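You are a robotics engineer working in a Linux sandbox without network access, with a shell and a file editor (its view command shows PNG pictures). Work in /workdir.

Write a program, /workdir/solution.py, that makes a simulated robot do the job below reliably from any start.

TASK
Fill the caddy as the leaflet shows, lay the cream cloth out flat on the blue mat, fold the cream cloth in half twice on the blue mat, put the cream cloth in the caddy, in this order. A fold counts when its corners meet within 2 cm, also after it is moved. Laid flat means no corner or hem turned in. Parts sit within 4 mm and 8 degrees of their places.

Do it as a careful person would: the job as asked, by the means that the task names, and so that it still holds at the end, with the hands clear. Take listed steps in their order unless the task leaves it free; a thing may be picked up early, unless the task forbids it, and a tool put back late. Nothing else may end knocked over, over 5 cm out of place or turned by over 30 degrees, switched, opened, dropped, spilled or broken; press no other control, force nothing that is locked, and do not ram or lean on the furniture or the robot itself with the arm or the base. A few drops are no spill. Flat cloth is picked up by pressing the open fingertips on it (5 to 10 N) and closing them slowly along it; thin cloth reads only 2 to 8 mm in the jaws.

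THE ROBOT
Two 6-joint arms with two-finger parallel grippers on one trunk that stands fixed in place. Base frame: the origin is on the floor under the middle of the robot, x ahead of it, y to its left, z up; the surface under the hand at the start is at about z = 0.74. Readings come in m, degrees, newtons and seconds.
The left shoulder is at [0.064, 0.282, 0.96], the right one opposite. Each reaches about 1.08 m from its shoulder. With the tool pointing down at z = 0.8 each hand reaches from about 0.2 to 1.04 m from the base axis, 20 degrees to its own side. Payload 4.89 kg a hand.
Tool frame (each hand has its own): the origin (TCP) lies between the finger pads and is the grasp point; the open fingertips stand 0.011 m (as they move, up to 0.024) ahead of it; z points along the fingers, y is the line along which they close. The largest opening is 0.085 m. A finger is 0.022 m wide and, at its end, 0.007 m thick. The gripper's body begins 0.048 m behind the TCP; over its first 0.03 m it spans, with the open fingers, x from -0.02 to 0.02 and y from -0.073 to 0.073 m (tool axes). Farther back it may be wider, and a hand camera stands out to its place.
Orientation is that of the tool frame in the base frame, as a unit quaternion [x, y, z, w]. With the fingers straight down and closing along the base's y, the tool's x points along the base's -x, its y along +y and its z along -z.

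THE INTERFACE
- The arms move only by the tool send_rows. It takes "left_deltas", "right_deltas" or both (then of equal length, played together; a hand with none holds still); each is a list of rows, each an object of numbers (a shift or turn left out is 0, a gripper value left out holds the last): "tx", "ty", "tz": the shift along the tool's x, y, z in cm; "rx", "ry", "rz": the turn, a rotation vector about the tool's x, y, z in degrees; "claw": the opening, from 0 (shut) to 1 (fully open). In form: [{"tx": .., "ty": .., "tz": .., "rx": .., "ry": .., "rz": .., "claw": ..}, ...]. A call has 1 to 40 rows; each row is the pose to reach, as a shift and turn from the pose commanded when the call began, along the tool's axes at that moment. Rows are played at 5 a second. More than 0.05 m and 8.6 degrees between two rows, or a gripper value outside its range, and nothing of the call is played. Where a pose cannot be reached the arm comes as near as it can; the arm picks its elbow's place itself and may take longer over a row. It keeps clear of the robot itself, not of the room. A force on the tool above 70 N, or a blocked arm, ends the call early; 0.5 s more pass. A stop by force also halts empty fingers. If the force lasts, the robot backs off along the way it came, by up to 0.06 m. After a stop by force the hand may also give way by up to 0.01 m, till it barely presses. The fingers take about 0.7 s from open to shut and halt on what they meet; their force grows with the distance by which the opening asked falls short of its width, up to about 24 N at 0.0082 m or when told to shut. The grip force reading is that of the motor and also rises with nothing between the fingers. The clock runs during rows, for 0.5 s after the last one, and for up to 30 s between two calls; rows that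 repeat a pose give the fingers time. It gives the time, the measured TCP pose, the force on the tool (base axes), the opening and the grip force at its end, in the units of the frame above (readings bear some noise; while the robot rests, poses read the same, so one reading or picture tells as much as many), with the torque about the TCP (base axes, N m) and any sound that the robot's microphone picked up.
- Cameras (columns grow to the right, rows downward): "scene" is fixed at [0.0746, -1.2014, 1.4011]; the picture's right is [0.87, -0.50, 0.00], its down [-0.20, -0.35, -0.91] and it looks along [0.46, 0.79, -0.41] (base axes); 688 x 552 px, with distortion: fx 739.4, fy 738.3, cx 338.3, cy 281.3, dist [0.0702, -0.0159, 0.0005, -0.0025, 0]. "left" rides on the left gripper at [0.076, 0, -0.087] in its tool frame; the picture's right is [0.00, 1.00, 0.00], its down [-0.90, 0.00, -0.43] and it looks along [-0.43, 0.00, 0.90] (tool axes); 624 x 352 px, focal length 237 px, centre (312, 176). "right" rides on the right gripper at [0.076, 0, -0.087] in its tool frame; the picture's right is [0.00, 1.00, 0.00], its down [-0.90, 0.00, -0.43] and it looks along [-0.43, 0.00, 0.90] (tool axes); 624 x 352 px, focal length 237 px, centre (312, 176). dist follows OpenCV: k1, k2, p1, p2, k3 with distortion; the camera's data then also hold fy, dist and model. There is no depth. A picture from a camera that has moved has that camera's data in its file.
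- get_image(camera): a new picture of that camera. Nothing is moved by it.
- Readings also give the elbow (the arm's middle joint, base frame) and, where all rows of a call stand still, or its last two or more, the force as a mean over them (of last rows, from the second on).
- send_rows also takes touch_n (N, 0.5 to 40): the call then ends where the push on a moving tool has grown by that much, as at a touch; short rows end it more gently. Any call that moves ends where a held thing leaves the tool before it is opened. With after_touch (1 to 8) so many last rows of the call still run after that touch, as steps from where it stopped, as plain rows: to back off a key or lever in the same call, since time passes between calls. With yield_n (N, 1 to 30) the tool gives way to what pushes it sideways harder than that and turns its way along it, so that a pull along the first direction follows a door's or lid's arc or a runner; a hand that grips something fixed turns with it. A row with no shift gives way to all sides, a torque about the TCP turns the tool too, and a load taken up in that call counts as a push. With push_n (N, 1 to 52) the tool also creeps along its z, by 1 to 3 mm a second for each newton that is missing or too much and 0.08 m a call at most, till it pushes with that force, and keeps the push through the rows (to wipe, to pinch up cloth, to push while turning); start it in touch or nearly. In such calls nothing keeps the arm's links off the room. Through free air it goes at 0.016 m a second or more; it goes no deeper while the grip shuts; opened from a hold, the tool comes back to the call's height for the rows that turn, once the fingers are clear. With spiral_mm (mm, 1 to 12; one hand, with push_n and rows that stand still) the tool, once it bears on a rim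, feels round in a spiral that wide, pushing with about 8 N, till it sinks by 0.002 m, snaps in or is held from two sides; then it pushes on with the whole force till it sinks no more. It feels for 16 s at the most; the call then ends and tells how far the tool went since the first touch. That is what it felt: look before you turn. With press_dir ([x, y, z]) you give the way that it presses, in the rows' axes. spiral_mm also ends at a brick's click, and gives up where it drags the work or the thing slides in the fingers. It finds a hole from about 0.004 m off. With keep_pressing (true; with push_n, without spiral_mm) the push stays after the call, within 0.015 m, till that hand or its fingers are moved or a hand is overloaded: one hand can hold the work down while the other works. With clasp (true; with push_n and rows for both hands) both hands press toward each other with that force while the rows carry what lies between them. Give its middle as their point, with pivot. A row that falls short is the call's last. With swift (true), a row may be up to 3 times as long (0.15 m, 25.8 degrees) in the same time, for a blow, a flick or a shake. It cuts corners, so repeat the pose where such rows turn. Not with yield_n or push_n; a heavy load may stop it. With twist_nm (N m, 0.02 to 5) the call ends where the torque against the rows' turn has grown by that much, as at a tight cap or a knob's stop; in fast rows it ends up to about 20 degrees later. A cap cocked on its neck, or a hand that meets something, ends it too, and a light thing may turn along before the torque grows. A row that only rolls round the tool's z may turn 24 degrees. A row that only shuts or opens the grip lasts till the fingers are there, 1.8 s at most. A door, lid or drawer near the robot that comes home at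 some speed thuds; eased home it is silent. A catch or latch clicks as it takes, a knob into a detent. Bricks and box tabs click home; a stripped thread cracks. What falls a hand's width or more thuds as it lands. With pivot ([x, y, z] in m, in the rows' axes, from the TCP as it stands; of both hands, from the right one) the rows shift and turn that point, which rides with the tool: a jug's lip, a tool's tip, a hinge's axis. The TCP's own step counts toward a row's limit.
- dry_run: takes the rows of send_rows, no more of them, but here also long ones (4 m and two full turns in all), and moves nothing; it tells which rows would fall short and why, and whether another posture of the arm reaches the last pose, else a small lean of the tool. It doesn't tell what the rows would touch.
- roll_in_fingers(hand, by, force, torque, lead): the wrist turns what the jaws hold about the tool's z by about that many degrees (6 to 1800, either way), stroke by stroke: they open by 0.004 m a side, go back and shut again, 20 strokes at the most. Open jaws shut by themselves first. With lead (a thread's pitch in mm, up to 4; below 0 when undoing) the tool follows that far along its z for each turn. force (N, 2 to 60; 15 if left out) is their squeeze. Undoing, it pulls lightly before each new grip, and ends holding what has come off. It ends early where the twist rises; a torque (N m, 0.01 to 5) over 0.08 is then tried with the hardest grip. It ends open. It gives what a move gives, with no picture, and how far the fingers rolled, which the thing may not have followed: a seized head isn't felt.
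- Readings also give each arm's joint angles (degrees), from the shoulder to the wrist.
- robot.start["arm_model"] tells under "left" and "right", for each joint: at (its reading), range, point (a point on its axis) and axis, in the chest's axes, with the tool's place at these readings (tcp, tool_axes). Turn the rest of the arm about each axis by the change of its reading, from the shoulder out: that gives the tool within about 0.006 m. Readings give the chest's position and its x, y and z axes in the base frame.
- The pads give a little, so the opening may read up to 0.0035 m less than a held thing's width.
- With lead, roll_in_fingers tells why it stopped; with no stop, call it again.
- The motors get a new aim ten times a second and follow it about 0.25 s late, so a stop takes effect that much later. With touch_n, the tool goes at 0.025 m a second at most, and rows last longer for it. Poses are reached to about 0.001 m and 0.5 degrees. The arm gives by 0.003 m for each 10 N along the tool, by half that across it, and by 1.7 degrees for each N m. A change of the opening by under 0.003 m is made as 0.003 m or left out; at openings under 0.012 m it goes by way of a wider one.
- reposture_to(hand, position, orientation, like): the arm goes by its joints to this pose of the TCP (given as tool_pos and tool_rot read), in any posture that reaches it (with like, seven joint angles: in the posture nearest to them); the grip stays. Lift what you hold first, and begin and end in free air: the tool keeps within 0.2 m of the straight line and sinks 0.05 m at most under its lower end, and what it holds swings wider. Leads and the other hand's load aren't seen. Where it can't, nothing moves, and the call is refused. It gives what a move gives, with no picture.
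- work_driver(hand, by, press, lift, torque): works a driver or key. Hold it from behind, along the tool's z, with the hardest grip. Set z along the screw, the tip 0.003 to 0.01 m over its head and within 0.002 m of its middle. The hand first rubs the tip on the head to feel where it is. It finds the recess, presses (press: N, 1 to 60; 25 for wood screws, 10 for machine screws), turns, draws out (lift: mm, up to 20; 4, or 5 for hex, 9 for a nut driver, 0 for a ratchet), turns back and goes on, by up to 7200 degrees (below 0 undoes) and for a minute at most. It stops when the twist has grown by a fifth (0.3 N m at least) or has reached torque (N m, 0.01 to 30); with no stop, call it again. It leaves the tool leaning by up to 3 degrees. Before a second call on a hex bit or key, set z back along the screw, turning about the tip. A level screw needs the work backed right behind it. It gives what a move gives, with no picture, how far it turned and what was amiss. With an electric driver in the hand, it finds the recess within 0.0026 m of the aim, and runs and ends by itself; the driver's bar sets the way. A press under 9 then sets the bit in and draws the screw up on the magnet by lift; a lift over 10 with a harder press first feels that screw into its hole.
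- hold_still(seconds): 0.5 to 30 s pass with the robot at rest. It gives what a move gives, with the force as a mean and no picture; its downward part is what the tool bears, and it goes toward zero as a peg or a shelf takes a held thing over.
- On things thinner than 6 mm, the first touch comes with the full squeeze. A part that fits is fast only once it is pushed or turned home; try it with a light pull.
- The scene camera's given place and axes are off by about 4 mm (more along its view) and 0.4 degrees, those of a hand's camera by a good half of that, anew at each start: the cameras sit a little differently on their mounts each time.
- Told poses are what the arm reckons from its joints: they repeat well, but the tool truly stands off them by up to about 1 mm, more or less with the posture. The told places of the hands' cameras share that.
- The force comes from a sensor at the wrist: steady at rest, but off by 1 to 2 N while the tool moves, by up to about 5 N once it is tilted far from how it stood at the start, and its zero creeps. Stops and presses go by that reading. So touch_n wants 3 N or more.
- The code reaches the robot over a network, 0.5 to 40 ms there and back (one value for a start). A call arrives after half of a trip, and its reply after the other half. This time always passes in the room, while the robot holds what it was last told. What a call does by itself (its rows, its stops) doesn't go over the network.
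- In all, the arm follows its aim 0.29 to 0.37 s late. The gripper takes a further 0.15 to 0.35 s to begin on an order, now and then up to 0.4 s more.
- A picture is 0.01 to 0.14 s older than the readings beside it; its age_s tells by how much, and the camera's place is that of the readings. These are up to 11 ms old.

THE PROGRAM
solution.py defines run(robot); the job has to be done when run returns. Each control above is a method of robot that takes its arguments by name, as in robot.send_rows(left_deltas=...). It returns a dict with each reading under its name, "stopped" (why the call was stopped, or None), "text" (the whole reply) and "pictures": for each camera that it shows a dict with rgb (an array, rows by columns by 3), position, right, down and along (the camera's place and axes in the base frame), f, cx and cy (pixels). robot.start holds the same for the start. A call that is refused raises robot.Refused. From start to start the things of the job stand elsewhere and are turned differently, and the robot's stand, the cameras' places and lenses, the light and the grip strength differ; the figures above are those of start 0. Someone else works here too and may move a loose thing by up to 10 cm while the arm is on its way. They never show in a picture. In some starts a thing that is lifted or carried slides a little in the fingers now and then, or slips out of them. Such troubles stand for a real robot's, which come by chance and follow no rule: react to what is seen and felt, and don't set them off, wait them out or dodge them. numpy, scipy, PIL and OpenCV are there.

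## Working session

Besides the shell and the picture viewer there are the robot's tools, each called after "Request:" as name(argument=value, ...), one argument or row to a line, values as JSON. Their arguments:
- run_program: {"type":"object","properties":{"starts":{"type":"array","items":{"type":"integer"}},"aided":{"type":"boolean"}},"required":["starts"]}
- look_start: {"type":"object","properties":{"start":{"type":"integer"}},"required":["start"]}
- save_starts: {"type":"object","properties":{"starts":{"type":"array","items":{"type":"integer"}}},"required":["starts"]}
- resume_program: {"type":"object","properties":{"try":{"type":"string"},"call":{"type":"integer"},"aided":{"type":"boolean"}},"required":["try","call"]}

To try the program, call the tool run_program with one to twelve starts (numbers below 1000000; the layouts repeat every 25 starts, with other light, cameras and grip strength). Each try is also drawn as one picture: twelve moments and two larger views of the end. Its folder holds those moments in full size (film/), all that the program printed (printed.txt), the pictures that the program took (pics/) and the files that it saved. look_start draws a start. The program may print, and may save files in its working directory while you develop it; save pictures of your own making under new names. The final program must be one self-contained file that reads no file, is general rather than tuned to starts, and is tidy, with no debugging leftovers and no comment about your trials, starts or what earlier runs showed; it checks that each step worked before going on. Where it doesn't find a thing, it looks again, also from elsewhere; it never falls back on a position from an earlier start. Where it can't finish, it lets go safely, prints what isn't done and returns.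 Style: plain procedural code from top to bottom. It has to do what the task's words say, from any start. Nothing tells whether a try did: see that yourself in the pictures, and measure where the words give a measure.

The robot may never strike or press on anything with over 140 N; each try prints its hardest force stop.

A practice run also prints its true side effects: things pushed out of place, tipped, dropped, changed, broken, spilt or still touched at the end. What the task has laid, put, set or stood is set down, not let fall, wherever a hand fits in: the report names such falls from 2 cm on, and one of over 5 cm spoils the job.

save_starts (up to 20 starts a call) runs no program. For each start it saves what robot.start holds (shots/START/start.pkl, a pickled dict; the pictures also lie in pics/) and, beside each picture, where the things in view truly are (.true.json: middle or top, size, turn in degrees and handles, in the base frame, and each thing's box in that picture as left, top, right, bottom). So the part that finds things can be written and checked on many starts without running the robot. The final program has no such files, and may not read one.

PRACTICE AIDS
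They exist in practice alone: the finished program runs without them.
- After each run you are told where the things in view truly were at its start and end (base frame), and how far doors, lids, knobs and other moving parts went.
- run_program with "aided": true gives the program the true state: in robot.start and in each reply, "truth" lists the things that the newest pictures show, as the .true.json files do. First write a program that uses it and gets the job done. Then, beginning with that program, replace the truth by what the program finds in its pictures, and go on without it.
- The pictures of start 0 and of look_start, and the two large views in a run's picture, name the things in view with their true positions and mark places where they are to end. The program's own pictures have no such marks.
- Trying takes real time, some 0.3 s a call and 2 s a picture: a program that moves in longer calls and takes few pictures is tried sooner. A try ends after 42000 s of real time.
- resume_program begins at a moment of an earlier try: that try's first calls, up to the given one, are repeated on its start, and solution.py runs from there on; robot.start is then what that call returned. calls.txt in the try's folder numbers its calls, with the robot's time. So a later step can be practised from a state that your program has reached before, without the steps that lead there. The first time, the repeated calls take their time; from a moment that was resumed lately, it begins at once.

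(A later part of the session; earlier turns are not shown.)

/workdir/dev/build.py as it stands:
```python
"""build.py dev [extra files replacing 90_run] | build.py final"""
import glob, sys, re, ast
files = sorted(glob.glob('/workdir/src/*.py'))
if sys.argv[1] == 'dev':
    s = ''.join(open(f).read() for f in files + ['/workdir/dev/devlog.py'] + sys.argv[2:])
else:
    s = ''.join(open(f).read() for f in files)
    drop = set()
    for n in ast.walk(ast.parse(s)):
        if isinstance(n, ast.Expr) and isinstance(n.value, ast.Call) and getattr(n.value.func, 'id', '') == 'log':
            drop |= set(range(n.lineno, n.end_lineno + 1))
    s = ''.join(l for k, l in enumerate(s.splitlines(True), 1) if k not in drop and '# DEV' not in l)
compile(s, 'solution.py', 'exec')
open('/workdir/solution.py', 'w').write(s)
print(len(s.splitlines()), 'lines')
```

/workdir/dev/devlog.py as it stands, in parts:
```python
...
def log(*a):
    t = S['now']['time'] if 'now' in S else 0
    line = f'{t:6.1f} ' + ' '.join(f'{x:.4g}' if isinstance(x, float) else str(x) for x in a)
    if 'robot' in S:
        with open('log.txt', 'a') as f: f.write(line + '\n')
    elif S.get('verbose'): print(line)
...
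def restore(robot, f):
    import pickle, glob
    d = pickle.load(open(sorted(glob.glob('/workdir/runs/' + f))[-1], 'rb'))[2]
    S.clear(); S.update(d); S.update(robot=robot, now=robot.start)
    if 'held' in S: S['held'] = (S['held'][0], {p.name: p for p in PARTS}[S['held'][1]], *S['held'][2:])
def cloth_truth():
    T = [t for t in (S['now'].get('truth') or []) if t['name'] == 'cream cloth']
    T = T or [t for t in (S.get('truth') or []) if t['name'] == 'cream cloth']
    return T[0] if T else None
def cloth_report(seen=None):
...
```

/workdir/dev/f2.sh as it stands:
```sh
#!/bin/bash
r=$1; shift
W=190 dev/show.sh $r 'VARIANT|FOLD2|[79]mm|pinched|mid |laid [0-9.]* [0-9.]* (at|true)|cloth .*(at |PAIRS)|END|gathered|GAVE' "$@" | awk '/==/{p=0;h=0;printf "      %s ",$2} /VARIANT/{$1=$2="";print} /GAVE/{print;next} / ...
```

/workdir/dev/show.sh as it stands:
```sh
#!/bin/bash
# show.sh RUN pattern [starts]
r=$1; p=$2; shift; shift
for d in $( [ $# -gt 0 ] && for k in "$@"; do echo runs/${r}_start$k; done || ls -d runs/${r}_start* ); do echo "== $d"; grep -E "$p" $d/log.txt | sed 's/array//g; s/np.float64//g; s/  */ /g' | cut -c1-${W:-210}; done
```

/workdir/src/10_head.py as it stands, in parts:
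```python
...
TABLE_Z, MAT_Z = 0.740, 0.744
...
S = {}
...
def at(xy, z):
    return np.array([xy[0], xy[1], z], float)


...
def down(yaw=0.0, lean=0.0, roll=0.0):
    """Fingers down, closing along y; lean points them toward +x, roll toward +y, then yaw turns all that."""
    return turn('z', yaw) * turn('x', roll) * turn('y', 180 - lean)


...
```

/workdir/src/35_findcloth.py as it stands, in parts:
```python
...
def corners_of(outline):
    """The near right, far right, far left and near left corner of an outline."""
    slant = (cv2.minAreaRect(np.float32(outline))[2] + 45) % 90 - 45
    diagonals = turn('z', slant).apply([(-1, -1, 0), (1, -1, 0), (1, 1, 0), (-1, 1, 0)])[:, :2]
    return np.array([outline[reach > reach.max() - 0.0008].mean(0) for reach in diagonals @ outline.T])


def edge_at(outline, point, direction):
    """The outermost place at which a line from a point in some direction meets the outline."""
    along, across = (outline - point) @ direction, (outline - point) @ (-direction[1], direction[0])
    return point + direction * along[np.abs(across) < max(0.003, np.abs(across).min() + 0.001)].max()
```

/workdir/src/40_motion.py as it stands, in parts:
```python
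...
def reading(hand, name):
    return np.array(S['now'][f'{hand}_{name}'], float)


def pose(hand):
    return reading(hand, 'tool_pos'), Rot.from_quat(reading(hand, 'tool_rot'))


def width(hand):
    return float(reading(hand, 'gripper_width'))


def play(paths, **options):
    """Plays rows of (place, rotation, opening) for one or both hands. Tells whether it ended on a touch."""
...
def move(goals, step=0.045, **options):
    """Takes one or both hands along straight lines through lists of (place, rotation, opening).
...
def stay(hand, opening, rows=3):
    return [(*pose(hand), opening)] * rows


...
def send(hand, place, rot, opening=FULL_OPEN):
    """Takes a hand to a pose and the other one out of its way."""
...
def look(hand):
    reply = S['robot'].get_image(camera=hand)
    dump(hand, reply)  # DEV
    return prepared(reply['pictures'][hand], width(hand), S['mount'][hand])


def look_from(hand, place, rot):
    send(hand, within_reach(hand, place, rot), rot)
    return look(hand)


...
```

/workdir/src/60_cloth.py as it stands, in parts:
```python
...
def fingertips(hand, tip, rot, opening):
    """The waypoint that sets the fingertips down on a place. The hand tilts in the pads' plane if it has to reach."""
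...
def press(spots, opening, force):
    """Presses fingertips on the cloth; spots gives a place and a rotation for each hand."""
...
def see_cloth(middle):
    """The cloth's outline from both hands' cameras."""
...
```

```bash
cd /workdir && dev/f2.sh 045; dev/show.sh 045 '7mm|pinched|sides \[|FOLD2' | awk '/==/{p=1;printf "\n%s",$2;next} /FOLD2/{p=0} p{$1="";printf "%s",$0}' | sed 's/[(),]//g; s/\.[0-9][0-9][0-9]* / /g;s/0 //g' | head -0; dev/show.sh 045 '7mm|pinched|sides \[|FOLD2' | awk '/==/{p=1;printf "\n%s",$2;next} /FOLD2/{p=0} p{$1="";printf "%s",$0}' | sed 's/[(),]//g; s/0\.00//g; s/\([0-9][0-9][0-9]\)\.[0-9]*/\1/g'
```

```text
      runs/045_start18   -2 -0.002 -22 0.018 0.004 0.757 -0.06
 7mm [0.0064 0.1 0.0045 3.8] 103.2 pinched [0.0016 23.5 0.0045 3.5]
 mid PAIRS [-4. 3.] [-2. 14.]
 laid 0 0.04 [[5 -1 1] [-2 -2 1] [7 3 0] [-8 1 -1]] 768 SPREAD 15
 laid 0.004 0.04 [[10 -4 1] [0 -3 0] [2 3 0] [-10 5 -1]] 769 SPREAD 22
 laid 0.003 0.04 [[12 -6 -1] [2 -4 0] [-4 2 0] [-11 8 -1]] 768 SPREAD 26
 cloth 0.02382 [[12 -5 -1] [2 -3 0] [-4 2 0] [-11 7 -1]] 767 SPREAD 26
 9mm 0.0061 6.2 157.2 gathered 0.0045 26.7 [[6 3 2] [1 -1 3] [3 -2 -2] [-10 -1 -2]] 772 SPREAD 17
 laid 0.0045 27.3 [[5 3 3] [0 -1 3] [1 0 -5] [-8 -3 -2]] 784 SPREAD 15
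 END [[8 1 2] [2 -2 -1] [2 -1 -2] [-10 0 -1]] 775 SPREAD 18
      runs/045_start20   -2 -0.002 -22 0.018 -0.004 0.757 -0.06
 7mm [0.0059 2.3 0.0059 9.7] 101.2 pinched [0.0011 33.7 0.0044 37.]
 mid PAIRS [-12. 10.] [-14. 0.]
 laid 0 0.04 [[-18 5 0] [12 -7 0] [51 -5 0] [-46 7 0]] 778 SPREAD 98
 laid 0.004 0.04 [[-21 3 0] [20 -11 0] [54 6 0] [-52 3 0]] 771 SPREAD 106
 laid 0.003 0.04 [[-27 5 0] [36 -17 0] [51 7 0] [-59 6 0]] 772 SPREAD 110
 cloth 0.02672 [[-27 5 0] [36 -17 0] [51 8 0] [-59 6 0]] 771 SPREAD 110
      runs/045_start22   -2 -0.002 -22 0.018 0 0.757 -0.06
 7mm [0.0053 1.6 0.006 1.7] 102.6 pinched [0.0016 28.7 0.0016 28.4]
 mid PAIRS [-3. 6.] [-2. 16.]
 laid 0 0.04 [[3 -2 1] [1 -3 0] [10 3 -1] [-12 3 -1]] 769 SPREAD 22
 laid 0.004 0.04 [[10 -3 1] [4 -3 1] [-1 2 0] [-14 5 -1]] 768 SPREAD 25
 laid 0.003 0.04 [[10 -4 1] [3 -4 0] [-1 1 0] [-13 6 -1]] 768 SPREAD 25
 cloth 0.02354 [[10 -4 1] [3 -3 1] [-1 1 0] [-13 5 -1]] 772 SPREAD 25
 9mm 0.0084 8.7 158.3 gathered 0.0084 8.5 [[6 1 -5] [4 0 0] [-2 0 -1] [-10 -2 6]] 776 SPREAD 20
 laid 0.004 28.9 [[8 0 0] [4 3 9] [2 -4 2] [-16 0 -9]] 785 SPREAD 27
 END [[9 -6 0] [2 1 0] [0 2 0] [-13 4 0]] 772 SPREAD 24
      runs/045_start29   -2 -0.002 -22 0.018 0.004 0.757 -0.06
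 7mm [0.0068 1.9 0.0068 1.2] 102.9 pinched [0.0015 25.1 0.0015 26.]
 mid PAIRS [-4. 4.] [-2. 13.]
 laid 0 0.04 [[3 -4 0] [3 -3 -1] [-2 5 0] [-4 2 -1]] 773 SPREAD 10
 laid 0.004 0.04 [[6 -5 0] [5 -2 0] [-7 5 -1] [-4 2 -1]] 772 SPREAD 16
 laid 0.003 0.04 [[9 -6 1] [8 -2 0] [-11 4 -1] [-4 4 -1]] 776 SPREAD 22
 cloth 0.02302 [[8 -4 1] [8 -2 0] [-11 3 -1] [-4 3 -1]] 777 SPREAD 20
 9mm 0.0088 0.0 156.3 gathered 0.0048 22.2 [[8 1 -1] [7 3 -5] [-9 -3 6] [-5 0 0]] 776 SPREAD 20
 laid 0.0044 22.0 [[8 0 -1] [7 2 -5] [-9 -3 7] [-5 0 -1]] 784 SPREAD 21
 END [[9 -4 1] [7 -1 -2] [-8 -2 2] [-9 6 0]] 775 SPREAD 21
      runs/045_start3   -2 -0.002 -22 0.018 0.004 0.757 -0.06
 GAVE UP the cloth is not in the fingers
      runs/045_start34   -2 -0.002 -22 0.018 -0.004 0.757 -0.06
 7mm [0.0056 0. 0.0072 3.7] 106.1 pinched [0.0016 31.6 0.0072 3.3]
 mid PAIRS [-1. 7.] [-5. 15.]
 laid 0 0.04 [[14 -4 -1] [4 -4 -1] [-7 4 3] [-12 3 -1]] 772 SPREAD 28
 laid 0.004 0.04 [[16 -4 -1] [6 -3 -1] [-6 3 4] [-17 6 -1]] 771 SPREAD 34
 laid 0.003 0.04 [[20 -5 -1] [3 -2 -1] [-7 1 3] [-17 8 -1]] 772 SPREAD 39
 cloth 0.02426 [[20 -5 -1] [4 -2 -1] [-6 2 3] [-16 7 -1]] 763 SPREAD 38
 9mm 0.006 9.6 157.9 gathered 0.0044 33.3 [[15 4 -7] [3 3 3] [-2 1 0] [-16 -7 3]] 771 SPREAD 34
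 laid 0.004 32.8 [[16 4 -5] [3 3 5] [-2 2 1] [-17 -7 0]] 78 SPREAD 35
 END [[17 0 -2] [1 0 5] [-2 3 -3] [-18 -2 -2]] 774 SPREAD 35
      runs/045_start4   -2 -0.002 -22 0.018 -0.004 0.757 -0.06
 GAVE UP the left hand fell short of its goal
      runs/045_start43   -2 -0.002 -22 0.018 0 0.757 -0.06
 7mm [0.0068 2.1 0.0076 1.9] 109.4 pinched [0.0016 22.9 0.0048 28.]
 mid PAIRS [-4. 7.] [-4. 21.]
 laid 0 0.04 [[-16 8 -1] [3 -2 2] [4 2 0] [7 -9 -1]] 777 SPREAD 29
 laid 0.004 0.04 [[-10 5 -1] [2 0 1] [3 3 0] [5 -7 -1]] 768 SPREAD 19
 laid 0.003 0.04 [[-8 4 0] [2 1 1] [2 2 0] [3 -6 -1]] 768 SPREAD 15
 cloth 0.02315 [[-8 4 -1] [3 -1 1] [3 2 0] [4 -6 -2]] 767 SPREAD 16
 9mm 0.0104 4.6 161.6 gathered 0.0088 29.6 [[-6 -9 1] [2 -4 -3] [2 1 -2] [3 11 5]] 774 SPREAD 22
 laid 0.0084 29.9 PAIRS [ 4. -5.] [-59. 100.]
 END PAIRS [-5. -6.] [-59. 100.]
      runs/045_start45   -2 -0.002 -22 0.018 0.004 0.757 -0.06
 7mm [0.0045 1.6 0.0059 6.2] 105.9 pinched [0.0017 40.2 0.0059 6.]
 mid PAIRS [-2. 7.] [-2. 12.]
 laid 0 0.04 [[6 -4 1] [-2 -5 0] [10 -1 -1] [-13 8 -1]] 775 SPREAD 25
 laid 0.004 0.04 [[15 -6 0] [-5 -5 1] [4 0 0] [-13 9 0]] 774 SPREAD 32
 laid 0.003 0.04 [[16 -8 -1] [-8 -3 1] [0 1 -1] [-9 8 -1]] 774 SPREAD 30
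 cloth 0.02325 [[16 -8 -1] [-7 -3 1] [1 1 -1] [-8 8 -1]] 772 SPREAD 29
 9mm 0.0048 6.7 156.9 gathered 0.0036 40.3 [[9 9 -4] [1 1 13] [2 7 -2] [-11 -16 -8]] 783 SPREAD 32
 laid 0.0031 39.4 PAIRS [9. 7.] [-56. 108.]
 END PAIRS [19. 5.] [-59. 120.]
      runs/045_start47   -2 -0.002 -22 0.018 -0.004 0.757 -0.06
 7mm [0.0058 2.7 0.0065 4.9] 103.2 pinched [0.0014 30.9 0.0065 4.4]
 mid PAIRS [-2. 8.] [-3. 12.]
 laid 0 0.04 [[23 -6 3] [14 -6 4] [-15 8 -3] [-21 3 -4]] 77 SPREAD 45
 laid 0.004 0.04 [[26 -7 -1] [9 -4 5] [-17 10 -2] [-19 1 -3]] 769 SPREAD 46
 laid 0.003 0.04 [[27 -6 -2] [7 -3 4] [-18 9 0] [-16 -1 -2]] 769 SPREAD 47
 cloth 0.02466 [[26 -5 -1] [7 -2 4] [-18 9 0] [-15 -1 -2]] 772 SPREAD 46
 9mm 0.0083 2.6 154.4 gathered 0.0047 25.3 [[23 6 -12] [4 1 4] [-15 4 10] [-11 -12 -3]] 771 SPREAD 44
 laid 0.0043 24.1 [[23 5 -11] [4 0 5] [-16 7 11] [-12 -14 -6]] 782 SPREAD 45
 END [[26 3 -6] [5 -3 2] [-16 0 9] [-16 -1 -6]] 771 SPREAD 45
      runs/045_start68   -2 -0.002 -22 0.018 0 0.757 -0.06
 7mm [0.0063 0.1 0.0063 1.8] 102.4 pinched [0.0015 38.1 0.0015 37.1]
 mid PAIRS [-2. 6.] [-3. 12.]
 laid 0 0.04 [[8 -4 0] [7 -4 -1] [-2 6 0] [-14 3 -1]] 77 SPREAD 23
 laid 0.004 0.04 [[10 -3 0] [9 -3 -1] [-8 3 0] [-13 3 -1]] 776 SPREAD 24
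 laid 0.003 0.04 [[14 -3 1] [12 -2 0] [-15 4 -1] [-13 2 -1]] 782 SPREAD 30
 cloth 0.02257 [[14 -3 1] [12 -3 0] [-14 4 -1] [-12 2 -1]] 779 SPREAD 29
 9mm 0.0092 0.0 156.5 gathered 0.0044 26.1 [[11 1 0] [10 4 -4] [-9 -3 10] [-13 -1 -6]] 783 SPREAD 25
 laid 0.0044 25.9 [[11 1 1] [10 4 -4] [-8 -4 11] [-13 0 -7]] 79 SPREAD 25
 END [[8 -3 10] [12 -1 -4] [-12 -1 -1] [-9 5 -4]] 787 SPREAD 24
      runs/045_start9   -2 -0.002 -22 0.018 0 0.757 -0.06
 7mm [0.0068 0.7 0.0077 3.6] 103.0 pinched [0.0015 33.9 0.0015 27.9]
 mid PAIRS [-3. 10.] [ 2. 13.]
 laid 0 0.04 [[16 -8 0] [-5 -4 0] [-2 6 -1] [-11 8 -1]] 774 SPREAD 31
 laid 0.004 0.04 [[25 -11 -1] [-5 -3 0] [-6 3 0] [-16 10 -1]] 774 SPREAD 46
 laid 0.003 0.04 [[28 -15 0] [-5 -4 0] [-8 6 1] [-15 12 0]] 773 SPREAD 51
 cloth 0.02479 [[28 -14 0] [-4 -4 0] [-8 6 1] [-15 12 0]] 773 SPREAD 50

runs/045_start18 7mm [58 1.6 45 2.3] pinched [16 27. 19 27.] sides [339 279 338 274] 7mm [48 2. 58 1.1] pinched [19 26.3 19 26.6]
runs/045_start20 7mm [7 0.1 59 0.1] pinched [15 28.1 19 34.8] sides [339 279 335 275] 7mm [44 2.8 44 1.9] pinched [19 36.8 19 36.7]
runs/045_start22 7mm [43 1.9 43 2.7] pinched [16 28.5 43 2.8] sides [340 281 339 276] 7mm [53 1.1 43 2.] pinched [19 29. 19 28.6]
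runs/045_start29 7mm [59 1.4 59 1.3] pinched [15 28.9 2 31.] sides [335 280 330 278] sides [336 280 332 279] 7mm [68 0.5 73 1.] pinched [2 26.5 2 23.9]
runs/045_start3 7mm [72 1.7 64 0.1] pinched [16 24.2 08 26.1]
runs/045_start34 7mm [6 0. 68 1.1] pinched [16 30.6 2 25.5] sides [341 277 335 281] 7mm [64 0. 72 0.4] pinched [2 30.5 2 23.9]
runs/045_start4 7mm [65 2.1 48 0.] pinched [17 30.2 17 34.1] sides [338 49.5025 290 253]
runs/045_start43 7mm [76 1.3 68 1.2] pinched [16 20. 2 25.5] sides [342 281 333 227] sides [338 274 332 275] 7mm [72 1.3 76 1.5] pinched [2 21.6 2 20.6]
runs/045_start45 7mm [53 1.4 53 1.9] pinched [17 39.4 17 40.] sides [337 272 335 276] sides [337 276 337 279] 7mm [39 1.4 53 0.8] pinched [2 40.1 2 39.6]
runs/045_start47 7mm [58 1.7 61 1.3] pinched [14 31.8 14 30.8] sides [3415 279 338 279] 7mm [68 1.5 65 1.8] pinched [22 26.5 22 28.7]
runs/045_start68 7mm [7 0.3 59 0.] pinched [15 29.7 19 41.1] sides [339 280 338 278 ] 7mm [63 0.8 59 0.1] pinched [19 37.7 19 39.9]
runs/045_start9 7mm [68 1.1 71 0.1] pinched [15 34.2 15 31.1] sides [337 279 336 273] 7mm [71 1.6 65 0.] pinched [19 32. 19 39.8]
```

```bash
cd /workdir
grep -n "get_image" runs/045_start18/calls.txt | head -20; grep -n "FOLD" runs/045_start18/log.txt; ls runs/045_start18/*.pkl; cat dev/r1.py | head -20
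cat > dev/z1.py <<'E'

def runno():
    return int(os.getcwd().split('runs/')[-1][:3])

def gather(edge, gap, last):
    roll = 2
    press({'right': (edge + (0, gap / 2 - 0.006), down(0, 0, roll))}, gap, 8)
    for _ in range(4):
        force, torque = reading('right', 'contact_force'), reading('right', 'torque')
        lopsided = (torque[0] - 0.02 * force[1]) / force[2] / (gap / 2 + 0.003)
        log('  lopsided', roll, lopsided)
        if abs(lopsided) < 0.5:
            break
        roll += np.sign(lopsided)
        play({'right': [(pose('right')[0], down(0, 0, roll), gap)] * 4}, push_n=8)
    tcp, axes = pose('right')
    play({'right': [(tcp + (0, (gap - opening) / 2, 0), axes, opening)
                    for opening in np.r_[np.arange(gap - 0.007, last + 0.003, -0.007), [last] * 4]]}, push_n=8)
    log('  last', width('right'), reading('right', 'finger_force'))
    play({'right': stay('right', 0, 1)})
    log('  gathered', width('right'), reading('right', 'finger_force'), cloth_report())

def truth_corners():
    return np.array(cloth_truth()['own_corners'])[[1, 2, 3, 0]]

def run(robot):
    restore(robot, SRC)
    outline = S['cloth'] = see_cloth(S['mat'] - (0.09, 0, 0))
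    gap, release = VAR[runno() % len(VAR)]
    corners = corners_of(outline)
    x = corners.mean(0)[0]
    edge = edge_at(outline, corners.mean(0), np.array([0, -1.0]))
    send('right', at(edge, 0.86), down(), gap)
    gather(edge, gap, 0.007)
    L = 0.34 - (gap - 0.006)
    my = S['mat'][1]
    y0 = my - 0.16
    def P(y, z, roll=0, opening=0.0):
        return fingertips('right', np.array([x, y, z]), down(0, 0, roll), opening)
    move({'right': [P(edge[1] + gap, 0.80), P(my - 0.03, MAT_Z + L - 0.06), P(my - 0.03, MAT_Z + L + 0.03), P(y0 - 0.02, MAT_Z + L + 0.025)]}, step=0.025)
    log('hang', cloth_report()); robot.get_image(camera='scene')
    move({'right': [P(y0 + 0.04, MAT_Z + L - 0.005), P(y0 + 0.24, MAT_Z + L - 0.19)]}, step=0.015)
    log('laid', cloth_report()); robot.get_image(camera='scene'); look('right')
    C = truth_corners()
    far_end = C[2:, :2].mean(0)
    x = far_end[0] + (x - C[:2, 0].mean())
    yf = far_end[1] + gap - 0.006
    move({'right': [P(y0 + 0.17, 0.85), P(yf + 0.03, 0.79), P(yf, 0.759 if release == 0 else 0.757, release)]}, step=0.012)
    log('placed', cloth_report()); robot.get_image(camera='scene')
    z = 0.759 if release == 0 else 0.757
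    if release == 0:
        move({'right': [P(yf, z, 0, 0.016)] * 2 + [P(yf + 0.008 - o / 2, z, 0, o) for o in np.arange(0.026, gap + 0.007, 0.01)] + [P(yf - gap / 2 + 0.005, zz, 0, gap) for zz in (z, 0.79, 0.85)]}, step=0.015)
    else:
        move({'right': [P(yf, z, release, 0.016)] * 3 + [P(yf + 0.03, 0.79, release, 0.016), P(yf + 0.03, 0.86, 0, 0.03)]}, step=0.015)
    look_from('right', np.array([x + 0.02, yf + 0.02, 0.88]), down(0, -20))
    log('released', cloth_report()); robot.get_image(camera='scene')
SRC = '045_start18/d015*'
VAR = [(0.06, 0), (0.04, 0), (0.04, -30)]
E
python3 dev/build.py dev dev/z1.py
```

```text
3:3 6.0 s get_image
5:5 9.4 s get_image
7:7 11.5 s get_image
10:10 16.0 s get_image
12:12 19.4 s get_image
14:14 21.6 s get_image
16:16 24.1 s get_image
18:18 28.2 s get_image
19:19 28.3 s get_image
29:29 52.6 s get_image
30:30 52.8 s get_image
36:36 64.8 s get_image
37:37 64.9 s get_image
46:46 86.2 s get_image
47:47 86.3 s get_image
49:49 90.4 s get_image
63:63 143.2 s get_image
64:64 143.3 s get_image
75:75 170.8 s get_image
11:  64.8 FOLD1
18:  86.2 FOLD2
runs/045_start18/d001_calibrate.pkl
runs/045_start18/d002_calibrate.pkl
runs/045_start18/d003_calibrate.pkl
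runs/045_start18/d004_calibrate.pkl
runs/045_start18/d005_calibrate.pkl
runs/045_start18/d006_calibrate.pkl
runs/045_start18/d007_first_found.pkl
runs/045_start18/d008_see_cloth.pkl
runs/045_start18/d009_see_cloth.pkl
runs/045_start18/d010_see_cloth.pkl
runs/045_start18/d011_see_cloth.pkl
runs/045_start18/d012_see_cloth.pkl
runs/045_start18/d013_see_cloth.pkl
runs/045_start18/d014_see_cloth.pkl
runs/045_start18/d015_see_cloth.pkl
runs/045_start18/d016_second_fold.pkl
runs/045_start18/d017_see_cloth.pkl
runs/045_start18/d018_see_cloth.pkl
runs/045_start18/d019_stow.pkl

def run(robot):
    restore(robot, '031_start2/d032*')
    part = ROLL
    for opening in (0.036, 0.038, 0.039, 0.040, 0.041, 0.042):
        try:
            play({'right': stay('right', opening, 6)})
            log('  open', opening, width('right'), reading('right', 'finger_force'))
            play({'right': stay('right', None, 6)})
            log('      ', opening, width('right'), reading('right', 'finger_force'))
            play({'right': stay('right', 0.06, 6)})
        except Trouble as t:
            log('T', t)
    play({'right': stay('right', 0.041, 6)})
    place, rot = np.array([0.7255, -0.035, 0.744]), Rot.identity()
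    hold('right', part, place, rot)
    mouth = TABLE_Z + part.mouth
    beside = S['caddy'][1].apply((-0.075, -0.2 * part.seat[1], 0))
    carry(at(seat_of(part) + beside, mouth + 0.015), 90)
    seat = aim_at_seat(part)
1458 lines
```

```bash
cd /workdir; ls; wc -l src/*.py dev/*.py
```

```text
dev
pics
runs
shots
solution.py
src
start0
view
    99 src/10_head.py
   230 src/20_vision.py
   167 src/30_findparts.py
    41 src/35_findcloth.py
   152 src/40_motion.py
   346 src/50_parts.py
   287 src/60_cloth.py
    14 src/90_run.py
   352 dev/base.py
    15 dev/build.py
    20 dev/c1.py
    24 dev/c2.py
    33 dev/colstat.py
    10 dev/crop.py
    64 dev/devlog.py
    17 dev/e1.py
    55 dev/e10.py
    44 dev/e11.py
    14 dev/e12.py
    24 dev/e13.py
    46 dev/e14.py
    27 dev/e15.py
    27 dev/e16.py
    20 dev/e17.py
    57 dev/e18.py
    53 dev/e19.py
    29 dev/e2.py
    98 dev/e20.py
    20 dev/e21.py
    32 dev/e3.py
    25 dev/e4.py
    18 dev/e5.py
    29 dev/e6.py
    29 dev/e7.py
    38 dev/e8.py
    72 dev/e9.py
    30 dev/lib.py
     7 dev/pic.py
    32 dev/r1.py
    13 dev/sheet.py
    25 dev/t1.py
    18 dev/t10.py
    10 dev/t11.py
    12 dev/t12.py
    12 dev/t13.py
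    13 dev/t14.py
    12 dev/t15.py
    10 dev/t16.py
    12 dev/t17.py
    16 dev/t18.py
     7 dev/t19.py
    39 dev/t2.py
    13 dev/t20.py
    15 dev/t21.py
     6 dev/t22.py
    24 dev/t3.py
     9 dev/t4.py
    11 dev/t5.py
     6 dev/t6.py
     9 dev/t7.py
     9 dev/t8.py
    38 dev/t9.py
     4 dev/vs.py
    58 dev/z1.py
  3098 total
```

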